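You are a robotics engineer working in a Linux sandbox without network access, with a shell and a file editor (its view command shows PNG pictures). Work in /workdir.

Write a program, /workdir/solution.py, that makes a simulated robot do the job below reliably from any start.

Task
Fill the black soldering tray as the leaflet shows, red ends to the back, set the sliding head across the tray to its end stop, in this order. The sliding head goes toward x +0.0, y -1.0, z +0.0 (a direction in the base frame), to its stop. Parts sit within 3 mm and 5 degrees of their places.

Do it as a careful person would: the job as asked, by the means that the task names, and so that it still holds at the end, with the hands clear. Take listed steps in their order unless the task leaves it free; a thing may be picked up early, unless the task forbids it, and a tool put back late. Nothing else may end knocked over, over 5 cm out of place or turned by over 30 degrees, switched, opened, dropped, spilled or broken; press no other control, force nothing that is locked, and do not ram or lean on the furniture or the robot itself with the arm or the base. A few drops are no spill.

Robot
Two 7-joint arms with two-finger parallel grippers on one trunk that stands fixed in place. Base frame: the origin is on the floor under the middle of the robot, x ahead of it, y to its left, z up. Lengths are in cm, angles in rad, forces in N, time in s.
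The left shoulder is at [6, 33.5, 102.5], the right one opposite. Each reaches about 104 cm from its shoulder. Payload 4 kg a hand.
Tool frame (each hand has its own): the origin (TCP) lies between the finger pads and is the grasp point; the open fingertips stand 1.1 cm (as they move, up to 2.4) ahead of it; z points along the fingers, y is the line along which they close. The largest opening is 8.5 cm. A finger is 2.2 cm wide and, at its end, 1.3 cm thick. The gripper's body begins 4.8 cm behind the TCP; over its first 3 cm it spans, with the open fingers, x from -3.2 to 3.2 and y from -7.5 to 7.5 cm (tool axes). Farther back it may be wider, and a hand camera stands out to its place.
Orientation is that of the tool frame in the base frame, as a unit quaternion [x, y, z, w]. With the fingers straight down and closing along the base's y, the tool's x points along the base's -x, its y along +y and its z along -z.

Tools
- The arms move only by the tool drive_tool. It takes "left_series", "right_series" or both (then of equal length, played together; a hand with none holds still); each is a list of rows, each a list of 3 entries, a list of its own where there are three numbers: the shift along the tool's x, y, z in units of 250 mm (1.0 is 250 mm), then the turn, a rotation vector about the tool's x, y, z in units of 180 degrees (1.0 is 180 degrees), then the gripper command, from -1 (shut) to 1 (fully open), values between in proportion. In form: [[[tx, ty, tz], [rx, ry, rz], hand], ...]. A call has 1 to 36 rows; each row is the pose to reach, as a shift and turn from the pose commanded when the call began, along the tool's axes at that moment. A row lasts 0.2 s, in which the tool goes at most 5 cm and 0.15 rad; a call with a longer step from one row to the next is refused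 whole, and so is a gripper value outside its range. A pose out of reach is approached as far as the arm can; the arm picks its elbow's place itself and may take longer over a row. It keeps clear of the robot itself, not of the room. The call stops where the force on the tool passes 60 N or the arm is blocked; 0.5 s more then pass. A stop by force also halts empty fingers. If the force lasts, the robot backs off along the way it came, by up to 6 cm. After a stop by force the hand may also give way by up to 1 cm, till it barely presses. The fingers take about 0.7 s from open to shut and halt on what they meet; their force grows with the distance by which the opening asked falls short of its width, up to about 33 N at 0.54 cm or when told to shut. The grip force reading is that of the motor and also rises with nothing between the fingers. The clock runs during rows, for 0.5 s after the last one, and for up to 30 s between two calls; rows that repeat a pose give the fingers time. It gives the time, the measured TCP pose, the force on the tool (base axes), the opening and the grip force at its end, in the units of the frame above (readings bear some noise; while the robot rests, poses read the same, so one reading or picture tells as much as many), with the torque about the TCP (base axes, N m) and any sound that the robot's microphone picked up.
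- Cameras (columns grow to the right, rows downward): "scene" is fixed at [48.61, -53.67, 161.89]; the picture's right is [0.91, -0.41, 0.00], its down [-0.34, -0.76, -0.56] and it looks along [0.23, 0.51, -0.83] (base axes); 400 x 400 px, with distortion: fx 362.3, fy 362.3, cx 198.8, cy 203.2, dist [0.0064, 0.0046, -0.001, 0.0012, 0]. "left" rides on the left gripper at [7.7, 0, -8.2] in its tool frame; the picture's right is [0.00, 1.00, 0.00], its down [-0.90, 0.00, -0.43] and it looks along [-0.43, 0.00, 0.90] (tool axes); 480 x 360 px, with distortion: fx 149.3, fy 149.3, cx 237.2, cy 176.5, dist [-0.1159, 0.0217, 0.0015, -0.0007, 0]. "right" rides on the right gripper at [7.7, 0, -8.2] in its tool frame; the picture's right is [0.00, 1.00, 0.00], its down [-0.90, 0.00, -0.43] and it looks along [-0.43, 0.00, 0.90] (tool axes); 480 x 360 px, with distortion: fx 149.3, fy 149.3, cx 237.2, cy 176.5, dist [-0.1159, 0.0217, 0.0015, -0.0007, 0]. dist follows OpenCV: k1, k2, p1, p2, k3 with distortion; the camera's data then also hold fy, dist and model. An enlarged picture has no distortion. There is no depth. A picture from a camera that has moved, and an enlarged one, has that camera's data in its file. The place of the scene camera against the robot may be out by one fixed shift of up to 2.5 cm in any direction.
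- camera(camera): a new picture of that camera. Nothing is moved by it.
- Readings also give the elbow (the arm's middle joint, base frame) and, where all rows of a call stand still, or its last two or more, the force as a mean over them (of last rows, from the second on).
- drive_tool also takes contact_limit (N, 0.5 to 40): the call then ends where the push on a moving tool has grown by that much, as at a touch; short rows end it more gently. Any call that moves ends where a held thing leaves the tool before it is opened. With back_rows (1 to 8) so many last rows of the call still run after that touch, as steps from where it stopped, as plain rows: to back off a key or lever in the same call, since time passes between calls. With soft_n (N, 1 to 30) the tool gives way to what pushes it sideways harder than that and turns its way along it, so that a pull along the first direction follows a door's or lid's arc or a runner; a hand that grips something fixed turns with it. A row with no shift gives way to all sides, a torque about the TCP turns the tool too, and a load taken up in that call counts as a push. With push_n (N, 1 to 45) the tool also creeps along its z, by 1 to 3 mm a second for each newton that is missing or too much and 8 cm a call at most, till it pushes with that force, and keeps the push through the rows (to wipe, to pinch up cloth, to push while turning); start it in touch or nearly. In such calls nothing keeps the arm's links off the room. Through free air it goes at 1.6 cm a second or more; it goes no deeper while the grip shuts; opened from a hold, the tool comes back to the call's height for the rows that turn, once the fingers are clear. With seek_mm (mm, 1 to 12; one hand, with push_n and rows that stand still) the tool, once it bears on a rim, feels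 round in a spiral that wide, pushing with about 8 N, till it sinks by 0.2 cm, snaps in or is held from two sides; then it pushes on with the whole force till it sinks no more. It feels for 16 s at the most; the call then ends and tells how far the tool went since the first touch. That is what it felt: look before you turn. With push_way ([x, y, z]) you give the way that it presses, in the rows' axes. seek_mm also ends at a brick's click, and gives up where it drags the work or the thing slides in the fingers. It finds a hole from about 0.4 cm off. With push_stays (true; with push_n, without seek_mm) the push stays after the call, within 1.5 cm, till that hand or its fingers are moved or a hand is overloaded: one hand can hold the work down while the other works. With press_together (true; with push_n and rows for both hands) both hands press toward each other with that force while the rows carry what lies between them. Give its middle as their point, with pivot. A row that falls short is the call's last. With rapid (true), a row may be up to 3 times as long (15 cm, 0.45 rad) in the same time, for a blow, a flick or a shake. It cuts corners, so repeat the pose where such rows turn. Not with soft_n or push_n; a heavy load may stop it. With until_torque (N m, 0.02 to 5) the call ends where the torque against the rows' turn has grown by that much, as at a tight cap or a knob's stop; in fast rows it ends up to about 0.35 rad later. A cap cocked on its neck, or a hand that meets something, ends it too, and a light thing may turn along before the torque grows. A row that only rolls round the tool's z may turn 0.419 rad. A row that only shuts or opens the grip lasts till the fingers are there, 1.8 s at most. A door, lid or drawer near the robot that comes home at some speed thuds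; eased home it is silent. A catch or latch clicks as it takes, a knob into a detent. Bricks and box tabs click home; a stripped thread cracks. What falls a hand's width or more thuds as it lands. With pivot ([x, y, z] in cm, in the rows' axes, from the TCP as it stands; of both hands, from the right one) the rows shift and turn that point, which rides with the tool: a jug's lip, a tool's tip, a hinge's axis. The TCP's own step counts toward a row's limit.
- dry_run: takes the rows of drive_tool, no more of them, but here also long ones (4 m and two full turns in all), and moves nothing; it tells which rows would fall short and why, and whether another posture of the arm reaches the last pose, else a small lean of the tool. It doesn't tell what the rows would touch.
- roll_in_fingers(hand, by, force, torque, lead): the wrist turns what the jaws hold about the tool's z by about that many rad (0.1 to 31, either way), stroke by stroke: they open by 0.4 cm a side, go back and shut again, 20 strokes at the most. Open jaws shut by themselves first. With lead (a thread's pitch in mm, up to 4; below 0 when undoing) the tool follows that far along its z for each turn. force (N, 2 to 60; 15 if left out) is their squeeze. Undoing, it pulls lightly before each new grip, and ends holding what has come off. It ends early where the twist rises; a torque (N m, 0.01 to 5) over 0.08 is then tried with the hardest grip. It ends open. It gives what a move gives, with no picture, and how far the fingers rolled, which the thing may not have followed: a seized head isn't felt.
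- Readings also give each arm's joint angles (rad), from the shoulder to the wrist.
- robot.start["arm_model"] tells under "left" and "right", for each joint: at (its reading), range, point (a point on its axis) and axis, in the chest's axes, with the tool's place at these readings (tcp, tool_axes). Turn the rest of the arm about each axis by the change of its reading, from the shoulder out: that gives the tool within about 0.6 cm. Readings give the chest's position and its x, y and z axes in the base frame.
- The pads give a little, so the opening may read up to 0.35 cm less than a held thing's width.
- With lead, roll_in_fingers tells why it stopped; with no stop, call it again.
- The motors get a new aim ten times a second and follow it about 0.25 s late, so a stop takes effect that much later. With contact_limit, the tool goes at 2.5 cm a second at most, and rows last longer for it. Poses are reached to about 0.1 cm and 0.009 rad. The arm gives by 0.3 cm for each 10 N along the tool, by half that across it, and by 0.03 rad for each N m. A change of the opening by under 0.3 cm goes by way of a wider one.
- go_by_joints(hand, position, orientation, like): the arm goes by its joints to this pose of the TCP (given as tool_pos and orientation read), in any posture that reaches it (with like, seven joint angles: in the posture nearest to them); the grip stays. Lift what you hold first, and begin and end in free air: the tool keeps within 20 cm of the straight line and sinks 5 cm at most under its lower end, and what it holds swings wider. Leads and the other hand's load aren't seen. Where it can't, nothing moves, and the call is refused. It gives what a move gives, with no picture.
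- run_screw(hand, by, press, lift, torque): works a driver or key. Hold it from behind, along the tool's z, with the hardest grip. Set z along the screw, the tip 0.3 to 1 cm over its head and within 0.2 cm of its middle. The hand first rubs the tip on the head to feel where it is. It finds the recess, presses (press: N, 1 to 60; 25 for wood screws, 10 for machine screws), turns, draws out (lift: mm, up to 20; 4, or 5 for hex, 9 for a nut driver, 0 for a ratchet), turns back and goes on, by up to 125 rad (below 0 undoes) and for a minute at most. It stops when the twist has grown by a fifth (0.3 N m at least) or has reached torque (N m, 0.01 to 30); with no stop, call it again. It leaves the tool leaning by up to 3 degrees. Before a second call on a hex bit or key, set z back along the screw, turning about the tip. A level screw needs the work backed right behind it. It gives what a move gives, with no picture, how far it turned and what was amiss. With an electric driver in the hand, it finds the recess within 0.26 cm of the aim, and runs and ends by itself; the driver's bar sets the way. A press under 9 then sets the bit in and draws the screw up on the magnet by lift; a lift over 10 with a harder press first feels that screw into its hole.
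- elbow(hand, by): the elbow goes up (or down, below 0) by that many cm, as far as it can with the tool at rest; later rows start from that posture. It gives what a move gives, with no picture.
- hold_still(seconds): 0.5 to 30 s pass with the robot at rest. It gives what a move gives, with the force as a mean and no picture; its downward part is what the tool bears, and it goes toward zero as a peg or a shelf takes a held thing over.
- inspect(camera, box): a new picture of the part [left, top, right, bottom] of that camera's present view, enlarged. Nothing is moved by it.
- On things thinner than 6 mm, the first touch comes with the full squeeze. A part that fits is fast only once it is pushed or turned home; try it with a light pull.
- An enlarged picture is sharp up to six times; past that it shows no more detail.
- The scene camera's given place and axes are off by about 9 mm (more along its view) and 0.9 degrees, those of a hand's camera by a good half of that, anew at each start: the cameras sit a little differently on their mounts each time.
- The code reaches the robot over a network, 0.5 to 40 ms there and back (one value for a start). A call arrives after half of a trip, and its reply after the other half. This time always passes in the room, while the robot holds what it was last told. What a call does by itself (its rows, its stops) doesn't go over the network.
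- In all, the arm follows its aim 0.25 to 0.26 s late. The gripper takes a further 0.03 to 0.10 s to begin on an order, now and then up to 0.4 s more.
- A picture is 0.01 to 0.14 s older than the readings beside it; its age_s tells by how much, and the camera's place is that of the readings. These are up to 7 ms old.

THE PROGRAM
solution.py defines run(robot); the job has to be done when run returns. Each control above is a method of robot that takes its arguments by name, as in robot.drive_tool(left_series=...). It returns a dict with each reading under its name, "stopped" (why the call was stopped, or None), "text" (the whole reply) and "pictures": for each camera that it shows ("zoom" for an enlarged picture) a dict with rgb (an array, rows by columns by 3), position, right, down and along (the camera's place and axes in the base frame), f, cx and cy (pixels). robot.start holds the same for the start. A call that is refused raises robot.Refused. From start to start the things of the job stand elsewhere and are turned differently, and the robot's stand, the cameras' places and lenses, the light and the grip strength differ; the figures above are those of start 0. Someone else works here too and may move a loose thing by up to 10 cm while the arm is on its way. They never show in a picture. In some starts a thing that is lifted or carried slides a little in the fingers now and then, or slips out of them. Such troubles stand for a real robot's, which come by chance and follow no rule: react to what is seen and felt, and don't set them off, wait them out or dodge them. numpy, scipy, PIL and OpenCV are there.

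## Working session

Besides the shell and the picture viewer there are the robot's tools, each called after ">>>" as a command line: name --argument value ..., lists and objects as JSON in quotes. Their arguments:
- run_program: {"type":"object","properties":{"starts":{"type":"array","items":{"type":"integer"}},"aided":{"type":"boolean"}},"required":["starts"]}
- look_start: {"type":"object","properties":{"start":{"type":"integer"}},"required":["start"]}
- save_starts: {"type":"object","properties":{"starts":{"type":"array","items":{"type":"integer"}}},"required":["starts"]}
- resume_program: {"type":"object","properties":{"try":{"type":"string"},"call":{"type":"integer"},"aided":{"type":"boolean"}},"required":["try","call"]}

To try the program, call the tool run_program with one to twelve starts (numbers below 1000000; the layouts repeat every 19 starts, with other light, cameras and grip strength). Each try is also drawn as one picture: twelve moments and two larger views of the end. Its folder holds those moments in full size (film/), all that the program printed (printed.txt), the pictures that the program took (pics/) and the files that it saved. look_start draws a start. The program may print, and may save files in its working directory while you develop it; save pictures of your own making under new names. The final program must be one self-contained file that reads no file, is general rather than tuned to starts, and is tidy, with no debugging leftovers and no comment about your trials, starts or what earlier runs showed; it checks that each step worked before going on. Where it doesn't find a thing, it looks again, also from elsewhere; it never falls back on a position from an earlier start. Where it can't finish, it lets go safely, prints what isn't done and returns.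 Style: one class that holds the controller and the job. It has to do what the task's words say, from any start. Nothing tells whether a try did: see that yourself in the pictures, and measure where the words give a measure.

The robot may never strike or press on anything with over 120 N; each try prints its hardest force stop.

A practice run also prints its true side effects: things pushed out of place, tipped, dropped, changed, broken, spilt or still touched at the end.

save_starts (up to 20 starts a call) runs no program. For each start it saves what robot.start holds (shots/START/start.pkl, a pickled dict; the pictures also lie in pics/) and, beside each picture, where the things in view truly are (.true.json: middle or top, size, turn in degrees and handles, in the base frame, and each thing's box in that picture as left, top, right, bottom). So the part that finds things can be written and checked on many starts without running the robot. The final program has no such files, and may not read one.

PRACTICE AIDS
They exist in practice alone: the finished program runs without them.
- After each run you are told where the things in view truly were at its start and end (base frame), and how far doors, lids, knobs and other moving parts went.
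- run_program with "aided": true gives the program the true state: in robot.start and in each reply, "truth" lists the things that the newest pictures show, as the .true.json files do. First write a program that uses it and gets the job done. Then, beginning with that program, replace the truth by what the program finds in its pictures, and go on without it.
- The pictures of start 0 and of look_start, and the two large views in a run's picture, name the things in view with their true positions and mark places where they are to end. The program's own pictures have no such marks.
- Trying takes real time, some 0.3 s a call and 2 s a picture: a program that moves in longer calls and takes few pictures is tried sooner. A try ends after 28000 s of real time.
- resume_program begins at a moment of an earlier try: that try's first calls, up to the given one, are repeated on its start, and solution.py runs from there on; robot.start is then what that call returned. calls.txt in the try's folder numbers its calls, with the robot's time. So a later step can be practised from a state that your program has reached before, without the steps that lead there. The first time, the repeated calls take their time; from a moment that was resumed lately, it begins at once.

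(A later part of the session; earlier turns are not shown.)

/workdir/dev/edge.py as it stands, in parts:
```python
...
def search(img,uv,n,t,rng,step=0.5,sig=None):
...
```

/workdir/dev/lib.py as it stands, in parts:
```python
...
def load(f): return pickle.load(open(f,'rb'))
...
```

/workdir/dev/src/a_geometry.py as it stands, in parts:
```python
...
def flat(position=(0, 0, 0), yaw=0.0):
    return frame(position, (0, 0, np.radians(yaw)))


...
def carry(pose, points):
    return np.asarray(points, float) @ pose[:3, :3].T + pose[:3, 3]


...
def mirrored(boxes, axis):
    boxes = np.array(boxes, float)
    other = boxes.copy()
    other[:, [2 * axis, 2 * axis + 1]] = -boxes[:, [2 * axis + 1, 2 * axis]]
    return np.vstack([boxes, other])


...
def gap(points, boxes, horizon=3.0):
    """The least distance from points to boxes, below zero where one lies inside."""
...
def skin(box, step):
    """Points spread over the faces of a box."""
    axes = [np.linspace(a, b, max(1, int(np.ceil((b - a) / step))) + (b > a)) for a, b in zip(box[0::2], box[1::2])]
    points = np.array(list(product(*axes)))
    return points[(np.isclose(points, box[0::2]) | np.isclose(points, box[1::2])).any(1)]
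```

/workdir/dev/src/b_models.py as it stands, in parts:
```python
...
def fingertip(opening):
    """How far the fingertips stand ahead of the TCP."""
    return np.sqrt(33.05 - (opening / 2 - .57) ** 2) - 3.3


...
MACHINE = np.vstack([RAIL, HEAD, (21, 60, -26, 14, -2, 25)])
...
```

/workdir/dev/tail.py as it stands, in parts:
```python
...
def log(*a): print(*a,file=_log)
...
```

View /tmp/w/g.png

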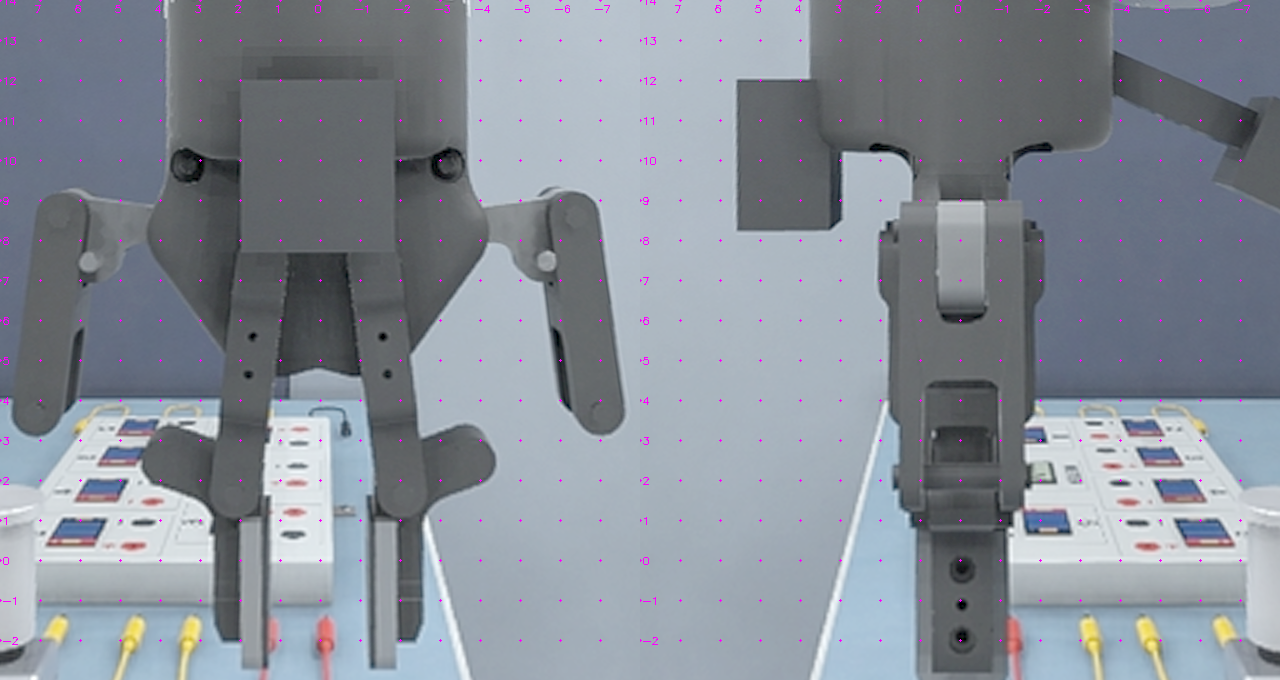

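```bash
cd /tmp/w; cat > k8.py <<'E'
exec(open('/workdir/dev/lib.py').read())
import re
L=open('/workdir/runs/024_start0/log.txt').read().split('\n')
def parts(op):
    y,z=op/2,fingertip(op); t=np.arange(48)*np.pi/24
    B=dict(pad=(-1.1,1.1,y,y+.8,z-3.75,z),back=(-.8,.8,y,y+1.4,z-3.75,z-.6),joint=(-1.6,1.6,y,y+1.5,z-5.2,z-3.6),heel=(-.7,.7,y,y+3.2,z-5.8,z-4.4),
      knuckle=(-1.95,1.95,.6*y,y+1.3,-7,z-5.2),imag=(-.7,.7,y,5,-9.3,-3.3),palm=(-1.3,1.3,0,4.25,-10,-7.3),palm2=(-1.3,1.3,0,3.2,-7.3,-6),block=(-5.4,-3,0,1.5,-12,-8.2))
    P={k:np.vstack([skin(b,.25) for b in mirrored([b],1)]) for k,b in B.items()}
    P['ring']=np.vstack([np.c_[3.8*np.cos(t),3.8*np.sin(t),z+0*t] for z in np.arange(-10.2,-23,-.5)])
    P['wrist']=np.vstack([np.c_[4.6*np.cos(t),4.6*np.sin(t),z+0*t] for z in np.arange(-23,-36,-.5)])
    return P
k=None
for l in L:
    m=re.search(r'look (\d+) sight',l)
    if m: k=int(m[1])
    if 'stopped' in l and "'contact_limit': 4" in l:
        p=eval(re.search(r'p=(\[.*?\])',l)[1]); w=float(re.search(r'w=([\d.]+)',l)[1]); F=re.search(r'F=(\[.*?\])',l)[1]
        d=load(f'/workdir/runs/024_start0/v{k:03d}.pkl'); tool=d['tool'].copy(); tool[:3,3]=p
        out=[]
        for n,P in parts(w).items():
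            Q=carry(flat((-70.5,2,-76.38))@tool,P); g=[gap(Q,b[None]) for b in MACHINE]
            if min(g)<1: out.append(f'{n} {min(g):.2f} b{np.argmin(g)}')
        print(k,F,out)
E
python3 k8.py; grep -E "^  \[(7[5-8]|8[4-7]|11[1-4]|15[3-7])\]" /workdir/runs/024_start0/log.txt | cut -c1-100; sed -n '76,77p;85,86p' /workdir/runs/024_start0/calls.txt | cut -c1-300
```

```text
28 [2.1, -2.1, 0.6] ['joint 0.99 b3', 'knuckle -0.09 b3', 'imag -0.02 b4', 'palm 0.82 b11', 'block -0.01 b0']
31 [3.6, 0.0, 1.0] ['joint 0.89 b3', 'heel 0.14 b3', 'knuckle -0.11 b3', 'imag -0.44 b4', 'palm 0.45 b4', 'palm2 0.77 b3']
45 [2.2, 0.2, 0.1] ['joint 0.92 b3', 'heel 0.19 b3', 'knuckle 0.25 b3', 'imag -0.02 b4', 'palm2 0.88 b2']
69 [-0.2, -1.9, -0.4] ['pad 0.66 b3', 'back 0.61 b3', 'joint -0.12 b3', 'heel 0.22 b4', 'knuckle 0.62 b3', 'imag -0.26 b4']
  [75] look 28 sight left [89.2 19.7 74.7] r=4.1
  [76] t=207.8 drive l n=18 p=[88.64, 18.54, 77.85] F=[2.1, -2.1, 0.6] w=2.34 g=0.1 q=[0.4, 1.5, 0.2
  [77] t=208.5 drive l n=1 p=[88.65, 18.54, 77.86] F=[0.7, -1.2, -1.0] w=2.34 g=0.0 q=[0.4, 1.5, 0.2
  [78] t=210.7 drive l n=8 p=[88.78, 18.27, 81.29] F=[-0.9, -0.2, 0.4] w=2.38 g=0.1 q=[0.4, 1.4, 0.2
  [84] look 31 sight left [89.3 19.6 74.6] r=4.1
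  [85] t=233.4 drive l n=18 p=[89.0, 20.81, 78.03] F=[3.6, 0.0, 1.0] w=2.55 g=0.1 q=[-0.2, 1.5, -0.7
  [86] t=234.1 drive l n=1 p=[89.0, 20.81, 78.04] F=[3.2, 0.6, 0.5] w=2.55 g=0.1 q=[-0.2, 1.5, -0.7,
  [87] t=236.0 drive l n=7 p=[88.91, 20.92, 81.34] F=[-0.2, -0.3, -0.4] w=2.55 g=0.0 q=[-0.2, 1.5, -
  [111] look 45 sight left [89.3 19.6 74.8] r=4.1
  [112] t=340.8 drive l n=18 p=[89.04, 21.88, 78.02] F=[2.2, 0.2, 0.1] w=2.59 g=0.0 q=[-0.2, 1.5, -0
  [113] t=341.5 drive l n=1 p=[89.05, 21.88, 78.03] F=[2.1, 1.1, 0.3] w=2.59 g=0.2 q=[-0.2, 1.5, -0.
  [114] t=343.2 drive l n=6 p=[89.26, 23.86, 80.26] F=[0.4, -0.3, 0.4] w=2.65 g=0.0 q=[-0.2, 1.5, -0
  [153] look 69 sight left [89.3 19.6 74.7] r=4.1
  [154] t=472.9 drive l n=18 p=[86.82, 16.96, 79.53] F=[-0.2, -1.9, -0.4] w=2.25 g=0.0 q=[0.5, 1.4, 
  [155] t=473.6 drive l n=1 p=[86.79, 17.09, 79.6] F=[-0.9, -2.1, -1.7] w=2.25 g=0.1 q=[0.5, 1.4, 0.
  [156] t=474.6 drive l n=2 p=[86.74, 17.14, 80.68] F=[0.3, -2.9, 0.3] w=2.19 g=0.1 q=[0.5, 1.3, 0.3
  [157] t=477.1 drive l n=10 p=[84.52, 15.53, 83.71] F=[1.0, -2.5, -2.6] w=2.19 g=0.1 q=[0.5, 1.2, 0
76 207.8 s drive_tool
77 208.5 s drive_tool
85 233.4 s drive_tool
86 234.1 s drive_tool
```

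```bash
cd /workdir; ls; ls dev dev/src; wc -l dev/src/*.py; cat dev/build.sh; cat dev/src/a_geometry.py dev/src/b_models.py
```

```text
__pycache__
dev
pics
runs
shots
solution.py
start0
dev:
base.py
build.sh
core.py
edge.py
fing.py
fit_tray.py
he.py
lg.sh
lib.py
mont.py
mounts1.pkl
src
t_full.py
t_head.py
t_ins.py
t_prec.py
t_probe.py
t_scale.py
t_survey.py
t_x.py
tail.py
util.py

dev/src:
a_geometry.py
b_models.py
c_vision.py
d_robot.py
e_job.py
   94 dev/src/a_geometry.py
  277 dev/src/b_models.py
  176 dev/src/c_vision.py
  268 dev/src/d_robot.py
  429 dev/src/e_job.py
 1244 total
#!/bin/bash
# build.sh [test file]: with a test file, appends the logging tail
cd /workdir
if [ -n "$1" ]; then cat dev/src/[a-y]_*.py dev/tail.py dev/$1 > solution.py; else cat dev/src/*.py > solution.py; fi
python3 -m py_compile solution.py && wc -l solution.py
"""Fill the soldering tray as the leaflet shows, then slide the head to its end stop.

Lengths are in cm, poses are 4x4 matrices, and a box is [x0, x1, y0, y1, z0, z1].
Things are measured by fitting models of their edges to the hand cameras' pictures.
"""
from functools import cache
from heapq import heappop, heappush
from itertools import islice, product
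from types import SimpleNamespace as Record

import cv2
import numpy as np
from numpy.linalg import inv, norm
from scipy.optimize import least_squares
from scipy.spatial.transform import Rotation


# ---------------------------------------------------------------- geometry

def frame(position=(0, 0, 0), turn=(0, 0, 0)):
    pose = np.eye(4)
    pose[:3, :3] = Rotation.from_rotvec(turn).as_matrix()
    pose[:3, 3] = position
    return pose


def twist(pose):
    """The shift and the rotation vector of a pose, as six numbers."""
    return np.r_[pose[:3, 3], Rotation.from_matrix(pose[:3, :3]).as_rotvec()]


def flat(position=(0, 0, 0), yaw=0.0):
    return frame(position, (0, 0, np.radians(yaw)))


def leaning(position, yaw, lean):
    """A tool pose whose fingers lean from straight down toward the camera's side."""
    return flat(position, yaw) @ frame(turn=(0, -np.radians(lean), 0)) @ frame(turn=(np.pi, 0, 0))


def shifted(pose, shift):
    return frame(shift) @ pose


def carry(pose, points):
    return np.asarray(points, float) @ pose[:3, :3].T + pose[:3, 3]


def unit(vectors):
    return vectors / (norm(vectors, axis=-1, keepdims=True) + 1e-12)


def distance(a, b):
    return norm(a[:3, 3] - b[:3, 3])


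def angle(a, b):
    return np.degrees(norm(twist(inv(a) @ b)[3:]))


def mirrored(boxes, axis):
    boxes = np.array(boxes, float)
    other = boxes.copy()
    other[:, [2 * axis, 2 * axis + 1]] = -boxes[:, [2 * axis + 1, 2 * axis]]
    return np.vstack([boxes, other])


def grown(boxes, margin):
    return boxes + np.tile((-margin, margin), 3)


def crosses(start, ends, boxes):
    """Which of the lines from one start to many ends pass through a box."""
    way = (ends - start)[:, None] + 1e-9
    a, b = (boxes[:, 0::2] - start) / way, (boxes[:, 1::2] - start) / way
    return (np.minimum(a, b).max(2).clip(min=0) < np.maximum(a, b).min(2).clip(max=1)).any(1)


def gap(points, boxes, horizon=3.0):
    """The least distance from points to boxes, below zero where one lies inside."""
    near = ((boxes[:, 0::2] < points.max(0) + horizon) & (boxes[:, 1::2] > points.min(0) - horizon)).all(1)
    if not near.any():
        return horizon
    out = np.maximum(boxes[near, 0::2] - points[:, None], points[:, None] - boxes[near, 1::2])
    return min(horizon, (norm(out.clip(min=0), axis=2) + out.max(2).clip(max=0)).min())


def skin(box, step):
    """Points spread over the faces of a box."""
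    axes = [np.linspace(a, b, max(1, int(np.ceil((b - a) / step))) + (b > a)) for a, b in zip(box[0::2], box[1::2])]
    points = np.array(list(product(*axes)))
    return points[(np.isclose(points, box[0::2]) | np.isclose(points, box[1::2])).any(1)]


# ---------------------------------------------------------------- the gripper

HANDS = ("left", "right")
SIDE = {"left": 1, "right": -1}
SHOULDER, WRIST, REACH = np.array([6, 33.5, 102.5]), 30.95, 72.9
FULL_OPENING = 8.5
MOUNT = frame((7.7, 0, -8.2), (0, -np.arctan2(.43, .9), 0)) @ flat(yaw=90)


def fingertip(opening):
    """How far the fingertips stand ahead of the TCP."""
    return np.sqrt(33.05 - (opening / 2 - .57) ** 2) - 3.3


def gripper_boxes(opening):
    """Pads, finger links and palm in the tool's frame."""
    y, z = opening / 2, fingertip(opening)
    half = [(-1.1, 1.1, y, y + .8, z - 3.75, z), (-.8, .8, y, y + 1.3, z - 3.75, z - .45),
            (-1.6, 1.6, y, y + 1.5, z - 5.2, z - 3.6), (-.7, .7, y, y + 3.2, z - 5.9, z - 3),
            (-1.95, 1.95, .6 * y, y + 1.4, -7, z - 5.2), (-.7, .7, y, max(5, y + 3.25), -9.3, -3.3),
            (-2, 2, 0, 2.5, -6.5, -4.8), (-2.6, 2.6, 0, 4.2, -10, -6.5)]
    return mirrored(half, 1)


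@cache
def gripper_skin(opening):
    """Points on the hand, its fittings and the wrist, in the tool's frame."""
    turns = np.arange(24) * np.pi / 12
    rings = [np.c_[r * np.cos(turns), r * np.sin(turns), z + 0 * turns]
             for z, r in [(-7.8, 3.2)] + [(z, 3.85 if z > -23 else 4.7) for z in np.arange(-10, -37, -1.5)]]
    fittings = [(6.5, 9.8, -1.4, 1.4, -11.7, -8.2), (3.8, 6.5, -.6, .6, -12.6, -10.4),
                (3.5, 8, -4.6, 4.6, -16.6, -14.2), (-5.4, -3, -1.5, 1.5, -12, -8.2)]
    return np.vstack(rings + [skin(box, .6 if box[5] > 0 else 1.2) for box in [*gripper_boxes(opening), *fittings]])


def stretch(hand, tool):
    """The distance from the shoulder to the wrist."""
    return norm(carry(tool, (0, 0, -WRIST)) - SHOULDER * (1, SIDE[hand], 1))


def attitude(hand, tool):
    """A tool's lean, as a level rotation vector, and its yaw, counted the way that this wrist can turn."""
    lean = np.cross((0, 0, -1), tool[:3, 2])
    lean = unit(lean) * np.arctan2(norm(lean), -tool[2, 2])
    ahead = frame(turn=-lean)[:3, :3] @ tool[:3, 0]
    middle = -SIDE[hand] * np.radians(50)
    yaw = (np.arctan2(ahead[1], ahead[0]) - middle + np.pi) % (2 * np.pi) - np.pi + middle
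    return np.r_[lean[:2], yaw]


def reaches(hand, tool):
    return stretch(hand, tool) < REACH and -195 < SIDE[hand] * np.degrees(attitude(hand, tool)[2]) < 100


def between(hand, start, goal, step=3.0):
    """Tool poses along a straight way that starts and ends gently; the step is their mean spacing."""
    a, b = (np.r_[pose[:3, 3], attitude(hand, pose)] for pose in (start, goal))
    count = int(max(norm((b - a)[:3]) / step, (norm((b - a)[3:5]) + abs(b[5] - a[5])) / .09)) + 1
    shares = np.arange(1, count + 1) / count
    stations = a + (b - a) * (shares ** 2 * (3 - 2 * shares))[:, None]
    return [frame(s[:3], (s[3], s[4], 0)) @ leaning((0, 0, 0), np.degrees(s[5]), 0) for s in stations]


def grasps(body, depths, yaws, rolls=(0,), slides=(0,), best_lean=10):
    """Ways to pinch a box, with the fingertips down to some depth; the tool poses are in the box's frame."""
    corners, face, ways = skin(body, np.inf), skin((-1.1, 1.1, 0, 0, -2.4, 0), .1), []
    for yaw, roll, lean in product(yaws, rolls, range(-50, 51, 5)):
        turn = flat(yaw=yaw) @ frame(turn=(np.radians(roll), 0, 0)) @ leaning((0, 0, 0), 0, lean)
        axis = turn[:3, 1]
        width, span = 2 * body[2 * abs(axis[:2]).argmax() + 1], np.ptp(corners @ axis)
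        opening = round(span + (.7 if roll else 1.2), 1)
        pad = carry(turn, face + (0, 0, fingertip(span)))
        for depth, slide in product(depths, slides):
            rise = depth - pad[:, 2].min() + max(0, abs(axis[2]) * (opening / 2 + .8) - .2)
            pads = [pad + side * axis * width / 2 + (0, 0, rise) for side in (1, -1)]
            touching = [(pad[:, 2] > body[4]) & (pad[:, 2] < body[5]) for pad in pads]
            if max(pad[:, 2].min() for pad in pads) < body[5] - .25:
                x, y, _ = np.mean([pad[touch].mean(0) for pad, touch in zip(pads, touching)], 0) - slide * turn[:3, 0]
                bite = min(-face[touch, 2].mean() for touch in touching) + .1
                cost = .8 / bite + abs(lean - best_lean) / 20 + abs(roll) / 4 + abs((yaw + 45) % 90 - 45) / 10 + 3 * abs(slide)
                ways.append(Record(tool=shifted(turn, (-x, -y, rise)), width=width, opening=opening, bite=bite,
                                   up=np.array([0, 0, 1]), cost=cost))
    return ways


def is_tumbled(part):
    return part.model is LINK and part.pose[2, 2] < .96


def tumbled_grasps(pose):
    """Ways to pinch a link that has fallen over, by its ends or, clear of its feet, by its walls."""
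    corners, ways = carry(pose, skin(LINK.boxes[0], np.inf)), []
    heights = np.r_[corners[:, 2], carry(pose, skin(LINK.bounds * (1, 1, 1, 1, 1, -1), np.inf))[:, 2]] - pose[2, 3]
    for axis, half in ((0, .7), (1, .42)):
        x, y, z = pose[:3, axis]
        level = inv(pose) @ flat(pose[:3, 3], np.degrees(np.arctan2(-x, y)))
        for grasp in grasps((-.5, .5, -half, half, heights.min(), heights.max()), (heights.min() + .2,), (0, 180)):
            tool = level @ grasp.tool
            lift = max(0, -.5 - carry(tool, [(x, 0, fingertip(2 * half)) for x in (1.1, -1.1)])[:, 2].min()) * axis
            if abs(z) < .45 and lift < .8:
                grasp.tool, grasp.up, grasp.cost = shifted(tool, (0, 0, lift)), level[:3, 2], 3 + .8 / grasp.bite
                ways.append(grasp)
    return ways


def set_down(place, model, hold, width):
    """How to leave a held part at a place: the tool's pose, and the tilt and the fall that the hand cannot spare it."""
    tool = place @ inv(hold)
    excess = max(0, np.arccos(np.clip(-tool[2, 2], -1, 1)) - np.radians(50 if tool[2, 0] > 0 else 30))
    tool = frame(place[:3, 3], unit(np.cross(tool[:3, 2], (0, 0, -1))) * excess) @ frame(-place[:3, 3]) @ tool
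    lowest = carry(tool @ hold, skin(model.bounds, np.inf))[:, 2].min()
    fall = max(0, lowest - carry(tool, gripper_skin(round(width, 1)))[:, 2].min())
    return shifted(tool, (0, 0, place[2, 3] + model.bounds[4] - lowest + fall)), np.degrees(excess), fall


def crowding(room):
    """What it costs to grasp with so little room."""
    return 8 * max(0, .9 - room) + 12 * max(0, -room)


def pinched(hold):
    """A part's pose in the tool's frame once the pads have squared and centred it."""
    axis = hold[:3, abs(hold[1, :3]).argmax()]
    swing = np.cross(axis, (0, np.sign(axis[1]), 0))
    return frame(hold[:3, 3] * (1, 0, 1), unit(swing) * np.arcsin(norm(swing))) @ frame(turn=twist(hold)[3:])


# ---------------------------------------------------------------- edge models
# An edge sample is [point, tangent, face normal, colour, outline]. The colour (weights of log RGB)
# is stronger on the tangent's left. An outline counts only where it is seen against the background.

LIGHT, DARK = (1 / 3, 1 / 3, 1 / 3), (-1 / 3, -1 / 3, -1 / 3)
RED, GREEN, BLUE, COPPER, GOLD = (1, -1, 0), (-.5, 1, -.5), (-1, 0, 1), (.4, .8, -1.2), (0, 1, 0)


def segment(a, b, normal, colour, step, outline=False):
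    a, b = np.array(a, float), np.array(b, float)
    count = max(1, round(norm(b - a) / step))
    return np.array([[*(a + (b - a) * (k + .5) / count), *unit(b - a), *normal, *colour, outline] for k in range(count)])


def polygon(corners, colour, step, outline=False):
    following = np.roll(corners, -1, 0)
    normal = unit(np.cross(corners, following).sum(0))
    return np.vstack([segment(a, b, normal, colour, step, outline) for a, b in zip(corners, following)])


def rectangle(x0, x1, y0, y1, z, colour, step, outline=False):
    return polygon([(x0, y0, z), (x1, y0, z), (x1, y1, z), (x0, y1, z)], colour, step, outline)


def circle(centre, radius, colour, count=12):
    turns = np.arange(count) * 2 * np.pi / count
    ring = np.c_[np.cos(turns), np.sin(turns), 0 * turns] * radius / np.cos(np.pi / count)
    return polygon(centre + ring, colour, np.inf)


def bore(low, high, radius, colour):
    """The outlines of a hole along z through a plate."""
    samples = []
    for z, side in ((high, 1), (low, -1)):
        for sample in circle((0, 0, z), radius, colour, 20):
            point, tangent, normal = sample[:3], -side * sample[3:6], side * sample[6:9]
            samples += [np.r_[point, tangent, normal, colour, 1], np.r_[point, -tangent, np.cross(tangent, normal), colour, 1]]
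    return np.array(samples)


def silhouette(boxes, colour, step):
    """The outlines of all faces of some boxes."""
    faces = []
    for box, axis, side in product(boxes, range(3), (0, 1)):
        ring = [(side, 0, 0), (side, 1, 0), (side, 1, 1), (side, 0, 1)][::1 if side else -1]
        corners = [[box[2 * k + end] for k, end in enumerate(np.roll(corner, axis))] for corner in ring]
        faces.append(polygon(corners, colour, step, True))
    return np.vstack(faces)


def shape(edges, boxes=(), key=None, gripped=None, **more):
    return Record(edges=np.vstack(edges), boxes=np.reshape(boxes, (-1, 6)), key=key, gripped=gripped, **more)


def pads_model(opening):
    """The outlines of the finger pads as the hand's camera sees them, about the point between the fingertips."""
    edges = []
    for side in (1, -1):
        inner, outer = side * opening / 2, side * (opening / 2 + .65)
        lines = [((.55, inner, 0), (-.55, inner, 0)), ((-1.1, inner, -.6), (-1.1, inner, -3)),
                 ((1, outer - side * .1, -.23), (1, inner + side * .1, -.23)), ((1.1, outer, -1.1), (1.1, outer, -.6))]
        edges += [segment(*line[::side], (.7, 0, -.7), DARK, .08) for line in lines]
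    return shape(edges)


# ---------------------------------------------------------------- the machine and its parts
# The tray's frame has its origin in the tray's middle, level with the tops of the fences.
# A part has a coloured patch by which it is noticed, and a key feature that tells it from look-alikes.

COLUMNS, ROWS, POSTS = (9.3, 3.1, -3.1, -9.3), (3.16, -3.16), (13.1, -13.1)
BENCH, PLATE, FLOOR = -2.38, -1.93, -1.28


def tilts(*angles, count=8):
    """For each of some angles, the turns that tilt a thing by so much to every side."""
    ways = [(np.cos(a), np.sin(a), 0) for a in np.arange(count) * 2 * np.pi / count]
    return [[frame(turn=np.radians(tilt) * np.array(way)) for way in ways[:count if tilt % 180 else 1]] for tilt in angles]


def tray_model():
    quarter = [(0, .2, 0, 1.86), (0, 1.2, 1.86, 2.26), (5.12, 6.52, 1.86, 2.26), (6.12, 6.52, 0, 1.86)]
    column = mirrored(mirrored([(*piece, -1.5, 0) for piece in quarter], 0), 1)
    fences = np.vstack([column + (0, 0, y, y, 0, 0) for y in COLUMNS])
    rim = mirrored(mirrored([(6.9, 7.39, 0, 14.98, -2, -.36), (0, 7.39, 14.5, 14.98, -2, -.36)], 0), 1)
    pins = [box for y in COLUMNS for box in ((-.2, .2, y - .7, y + .7, 0, .85), (-.18, .18, y - .18, y + .18, 0, 1.65))]
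    posts = [(x - .3, x + .3, y - .3, y + .3, -.2, 1.65) for x, y in product(ROWS, POSTS)]
    edges = [rectangle(*box[:4], 0, LIGHT, .35, True) for box in fences]
    edges += [circle((x, y, -.245), .595, LIGHT) for x, y in product(ROWS, POSTS)]
    border = [rectangle(-7.39, 7.39, -14.98, 14.98, -.36, DARK, .8, True)]
    border += [rectangle(6.9, 7.39, y - 1.88, y + 1.88, -.36, RED, .6) for y in COLUMNS]
    return shape(edges + border, np.vstack([fences, rim, pins, posts]), border=shape(border))


def panel_model():
    """A solar panel, with its red end toward +x."""
    bounds = np.array([-2.9, 2.9, -1.8, 1.8, -.15, .15])
    band, cell = rectangle(2.11, 2.88, -1.79, 1.79, .16, RED, .3), rectangle(-2.01, 2.1, -1.59, 1.59, .16, BLUE, .4)
    tabs = [rectangle(x - .24, x + .24, -.66, .66, .16, GOLD, .17) for x in (2.5, -2.5)]
    return shape([band, cell, *tabs], bounds, name="panel", bounds=bounds, turns=(0,), swing=.08, key=shape([band]),
                 patch=Record(hues=(-15, 13), lengths=(2.4, 4.6), width=.3, centre=(2.5, 0, .15), yaws=(90, -90)),
                 grasps=grasps(bounds, (-.8, -.45, -.13), (0, 180, 90, -90), slides=(0, .7, -.7)),
                 rests=tilts(0, 15, 30), usual=(-14, 8))


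def link_model():
    """A copper link: a bridge on two feet, with its channel along x. Between the fingers, its hole is not dark."""
    sides = mirrored([(-.69, .69, .28, .415, -.69, .56), (-.69, .69, .28, .935, -.69, -.6)], 1)
    boxes = np.vstack([(-.69, .69, -.415, .415, .55, .64), sides])
    pierced = mirrored(mirrored([(.29, .69, 0, .415, .55, .64), (0, .69, .275, .415, .55, .64)], 0), 1)
    outline, hole = silhouette(boxes, COPPER, .15), circle((0, 0, .68), .268, DARK, 20)
    yaws = [a + b for a in range(0, 360, 90) for b in range(-30, 31, 10)]
    upright = grasps((-.7, .7, -.42, .42, -.7, .7), (-.45,), yaws, (0, 10, -10, 17, -17, 24, -24), best_lean=30)
    return shape([outline, hole], boxes, name="link", turns=(0, 180), swing=.05, key=shape([hole]),
                 gripped=shape([outline, bore(.55, .68, .268, COPPER)], np.vstack([pierced, sides])),
                 bounds=np.array([-.7, .7, -.95, .95, -.7, .7]),
                 patch=Record(hues=(12, 45), lengths=(1.1, 3.4), width=.85, centre=(0, 0, 0), yaws=range(0, 180, 10)),
                 grasps=upright,
                 rests=[*tilts(0, 180), *tilts(113, count=2), *tilts(90, count=4), *tilts(25, 50, 70, 135, 155)],
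                 usual=(5, 33))


def bar_model():
    """A green hold-down bar, lying along x, with a hole near each end."""
    bounds = np.array([-14.1, 14.1, -.7, .7, -.6, .6])
    body, holes = bounds * (1, 1, .96, .96, 1, 1), [circle((x, 0, .6), .37, DARK, 20) for x in POSTS]
    return shape([silhouette([body], GREEN, .4), *holes], body, name="bar", bounds=bounds, turns=(0, 180), swing=.04,
                 key=shape(holes), patch=Record(hues=(115, 165), lengths=(20, 33), width=.8, centre=(0, 0, .3), yaws=(0,)),
                 grasps=grasps(bounds, (-.4,), (0, 180)), rests=tilts(0), usual=(0, -32))


TRAY, PANEL, LINK, BAR = tray_model(), panel_model(), link_model(), bar_model()

HANDLE = shape([circle((0, 0, 18), 1.9, LIGHT, 40)])

# The rail with its stops, the sliding head at the start of its way, and the leaflet's corner behind them.
HEAD_START, HEAD_STOP = 23, -18
RAIL = np.array([(10, 13, -24, 27.5, -2.1, 3.6), (10.2, 12.8, -24, -21.6, 3, 5.1), (10.2, 12.8, 25.6, 26.9, 3, 5.1)])
SPOOL = [(10.15 - 2.55 * np.cos(a), 10.15 + 2.55 * np.cos(a), 21.4, 24.6, 8.6, 11.2 + 2.55 * np.sin(a + .2))
         for a in np.arange(8) * .2]
HEAD = np.array([(9.2, 13.7, 20.5, 25.5, 1.3, 4.7), (10.1, 12.8, 21.7, 24.3, 4.7, 8.6), (0, 12.8, 21.7, 24.3, 7, 8.6),
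                 (9.5, 10.7, 21.1, 24.9, 7.4, 11.9), (-1.9, 7.1, 21.1, 24.9, 7.1, 11.7), (-1.5, 4.5, 20, 25.5, 1.6, 9),
                 (-1.5, 1.5, 21.5, 24.5, 11.5, 17), (-2, 2, 21, 25, 17, 18.1), *SPOOL])
MACHINE = np.vstack([RAIL, HEAD, (21, 60, -26, 14, -2, 25)])
FIXTURES = np.vstack([MACHINE, TRAY.boxes])
GROUND = np.array([(-90, 90, -90, 90, -9, BENCH), (-7.8, 13.5, -23.2, 28.3, -9, PLATE), (-7.4, 7.4, -15, 15, -9, FLOOR)])
# The piece of the rack, with its two ribs, under a panel that lies on it.
RACK = np.array([(-3.4, 3.4, -3.4, 3.4, -2, -1.1), *mirrored([(1.6, 2.1, -3.4, 3.4, -2, -.15)], 0)])
# What a travelling hand keeps clear of: the machine, and whatever stands on the bench or lies in the tray.
CLUTTER = np.vstack([grown(MACHINE, .7), (-21, 60, -90, 90, -9, -.6), (-7.4, 7.4, -15, 15, -2, 1.7),
                     (-13, -3, -60, -44, -2, 5), (-21, 60, -90, -53, -2, 14)])
```

```bash
cd /workdir; cat dev/src/c_vision.py
```

```text
# ---------------------------------------------------------------- pictures

def pixels(view, points):
    seen = carry(view.world, points)
    return view.centre + view.focus * seen[..., :2] / seen[..., 2:].clip(min=.1)


def on_level(view, spots, height):
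    """Where the lines of sight through some pixels meet a level plane."""
    rays = np.c_[(np.atleast_2d(spots) - view.centre) / view.focus, np.ones(len(np.atleast_2d(spots)))]
    rays = rays @ view.world[:3, :3]
    return view.eye + rays * (height - view.eye[2]) / rays[:, 2:].clip(max=-1e-3)


def shades(view, spots):
    """The log colours at some rows of pixels."""
    spots = spots.astype(np.float32)
    return cv2.remap(view.image, spots[..., 0], spots[..., 1], cv2.INTER_LINEAR, borderMode=cv2.BORDER_REPLICATE)


def in_sight(view, points, screens=()):
    spots = pixels(view, points)
    seen = ((spots > 3) & (spots < np.array(view.image.shape[1::-1]) - 4)).all(1)
    for pose, boxes in [*view.screens, *screens]:
        seen &= ~crosses(carry(inv(pose), view.eye), carry(inv(pose), points), boxes)
    return seen


def shown_edges(view, model, pose, screens=()):
    """The edge samples of a model that a view should show, and their normals in the picture."""
    eye, edges = carry(inv(pose), view.eye), model.edges
    rays = unit(eye - edges[:, :3])
    facing, beyond = (rays * edges[:, 6:9]).sum(1), (rays * np.cross(edges[:, 3:6], edges[:, 6:9])).sum(1)
    spaced = np.arange(len(edges)) * .618 % 1 < 1.2 * np.hypot(facing, beyond)
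    edges = edges[np.where(edges[:, 12], (facing > 0) & (beyond <= 0), facing > .35) & spaced]
    edges = edges[in_sight(view, carry(pose, edges[:, :3]), screens)]
    points, tangents, normals = edges[:, :3], edges[:, 3:6], edges[:, 6:9]
    beside = points + .02 * np.cross(tangents, normals)
    inner = (edges[:, 12] > 0) & crosses(eye, 2 * beside - eye, model.boxes)
    edges = edges[~inner & ~crosses(eye, points + .02 * normals, model.boxes)]
    along = unit(pixels(view, carry(pose, edges[:, :3] + .01 * edges[:, 3:6])) - pixels(view, carry(pose, edges[:, :3])))
    return edges, np.c_[-along[:, 1], along[:, 0]]


def scale(view, points):
    """Pixels per cm at some points."""
    return view.focus / np.median(carry(view.world, points)[:, 2])


def sweep(view, model, poses, reach, step, screens=(), ways=((1, 0, 0), (0, 1, 0))):
    """The best of some poses, each tried with shifts along some ways, and its score."""
    steps = np.arange(-round(reach / step), round(reach / step) + 1) * step
    shifts = np.array(list(product(steps, repeat=len(ways)))) @ np.array(ways)
    best = (poses[0], -1)
    for pose in poses:
        edges, normals = shown_edges(view, model, pose, screens)
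        if len(edges) < 8:
            continue
        points = carry(pose, edges[:, :3])
        spots = pixels(view, points[:, None] + shifts)
        across = normals[:, None] * max(1, .7 * step * scale(view, points))
        contrast = (shades(view, spots - across) - shades(view, spots + across)) @ edges[:, 9:12, None]
        scores = np.tanh(contrast[..., 0] / .4).mean(0)
        if scores.max() > best[1]:
            best = (shifted(pose, shifts[scores.argmax()]), scores.max())
    return best


def find_edges(view, model, pose, reach, screens):
    """Where the picture shows each edge sample, searched along its normal."""
    edges, normals = shown_edges(view, model, pose, screens)
    if len(edges) == 0:
        return Record(view=view, points=edges[:, :3], spots=normals, normals=normals, count=0, slack=1)
    points = carry(pose, edges[:, :3])
    spots, density = pixels(view, points), scale(view, points)
    reach = max(2, reach * density)
    offsets = np.arange(-reach - 2, reach + 2.25, .5)
    lines = spots[:, None] + offsets[:, None] * normals[:, None]
    along = 1.5 * normals[:, None, ::-1] * (1, -1)
    profile = sum(shades(view, lines + k * along) for k in (-1, 0, 1)) / 3
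    rows, offsets = np.arange(len(edges)), offsets[2:-2]
    contrast = ((profile[:, :-4] - profile[:, 4:]) @ edges[:, 9:12, None])[..., 0]
    chosen = (contrast * np.exp(-.5 * (offsets / reach) ** 2) * (abs(offsets) <= reach)).argmax(1)

    # Blur shifts an edge of the log picture toward its dark side, so it is placed by the plain values.
    slope = np.exp(profile[:, :-4]) - np.exp(profile[:, 4:])
    slope = (slope @ unit(slope[rows, chosen])[..., None])[..., 0]
    peak = (slope * (abs(offsets - offsets[chosen, None]) <= 1.5)).argmax(1).clip(1, len(offsets) - 2)
    before, top, after = (slope[rows, peak + k] for k in (-1, 0, 1))
    found = (contrast[rows, chosen] > .06) & (top >= before) & (top >= after)
    offset = offsets[peak] + .5 * ((before - after) / (2 * (before - 2 * top + after) - 1e-9)).clip(-1, 1)
    return Record(view=view, points=edges[found, :3], spots=(spots + offset[:, None] * normals)[found],
                  normals=normals[found], count=len(edges), slack=max(1, .035 * density))


def fit(views, model, pose, spread, reaches=(.4, .25, .12, .06), screens=()):
    """Fit a model to the edges in some views; gives its pose and the share of its edges that were found.

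    The spread tells how far (cm, rad) each of its six freedoms is likely to be from the given pose.
    """
    first, stiffness = pose, 1 / np.array(spread, float) ** 2
    for reach in reaches:
        finds = [find_edges(view, model, pose, reach, screens) for view in views]
        if sum(len(find.points) for find in finds) < 8:
            return first, 0.0

        def misses(at):
            return np.concatenate([((pixels(f.view, carry(at, f.points)) - f.spots) * f.normals).sum(1) / f.slack
                                   for f in finds])

        for _ in range(4):
            miss = misses(pose)
            slopes = np.stack([(misses(pose @ frame(e[:3], e[3:])) - miss) / 1e-4 for e in 1e-4 * np.eye(6)], 1)
            weights = 1 / (1 + (miss / max(.5, 1.5 * np.median(abs(miss)))) ** 2)
            step = -np.linalg.solve(slopes.T @ (slopes * weights[:, None]) + np.diag(stiffness),
                                    slopes.T @ (weights * miss) + stiffness * twist(inv(first) @ pose))
            pose = pose @ frame(step[:3], step[3:])
    return pose, (abs(miss) < 1).sum() / sum(find.count for find in finds)


def patches(view, patch, height):
    """The middles and directions of the spots in a view that have a certain colour and size."""
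    low, high = patch.hues
    coloured = ((2. * view.hsv[..., 0] - low) % 360 <= high - low) & (view.hsv[..., 1] > 50) & (view.hsv[..., 2] > 40)
    count, labels, sizes, _ = cv2.connectedComponentsWithStats(coloured.astype(np.uint8))
    for label in np.flatnonzero(sizes[1:, cv2.CC_STAT_AREA] > 30) + 1:
        points = on_level(view, np.argwhere(labels == label)[:, ::-1], height)
        middle, sides, yaw = cv2.minAreaRect(points[:, :2].astype(np.float32))
        if patch.lengths[0] < max(sides) < patch.lengths[1] and min(sides) > patch.width:
            yield np.r_[middle, height], yaw + 90 * (sides[1] > sides[0])


def locate(view, model, guesses, reach, spread, screens=(), **options):
    """The pose near one of some guesses that suits a view best, and how well it does."""
    pose, _ = sweep(view, model, guesses, reach, .1, screens, **options)
    pose, quality = fit([view], model, pose, spread, (.3, .2, .12, .06), screens)
    if model.key and len(shown_edges(view, model.key, pose, screens)[0]) > 12:
        if fit([view], model.key, pose, (.02, .02, .02, .01, .01, .01), (.06,), screens)[1] < .5:
            quality /= 2
    return pose, quality


def readings(view, model, places, yaw, reach):
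    """For each way in which a part can rest, its pose near some places that suits a view best, and how well."""
    for rests in model.rests:
        guesses = [flat(place, yaw + turn) @ rest @ frame(np.negative(model.patch.centre))
                   for place, turn, rest in product(places, model.patch.yaws, rests)]
        yield locate(view, model, guesses, reach, (.8, .8, .8, .1, .1, .2))


def identify(view, model, place, yaw):
    """The pose of the part whose coloured patch is seen at some place, and how well it suits the view."""
    rises = (-1.2, 0, 1.2) if model.bounds[1] > 1 else (0,)
    places = [on_level(view, pixels(view, place), place[2] + rise)[0] for rise in rises]
    best = (None, -1)
    for reading in readings(view, model, places, yaw, .4):
        best = max(best, reading, key=lambda find: find[1])
        if best[1] > .82:
            break
    return best


def reconcile(views, model, place):
    """The pose of a small part near some place that suits several views best, and how well it does."""
    best = (frame(place), 0)
    for pose, quality in [reading for view in views for reading in readings(view, model, [place], 0, .9)]:
        if quality < .6:
            continue
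        finds = [locate(view, model, [pose], 1.2, (.3, .3, .3, .03, .03, .03)) for view in views]
        quality = np.mean([find[1] for find in finds])
        if quality > best[1]:
            rays = [unit(find[0][:3, 3] - view.eye) for view, find in zip(views, finds)]
            weights = [np.eye(3) - .97 * np.outer(ray, ray) for ray in rays]
            middle = np.linalg.solve(sum(weights), sum(w @ find[0][:3, 3] for w, find in zip(weights, finds)))
            best = (shifted(pose, middle - pose[:3, 3]), quality)
    return best
```

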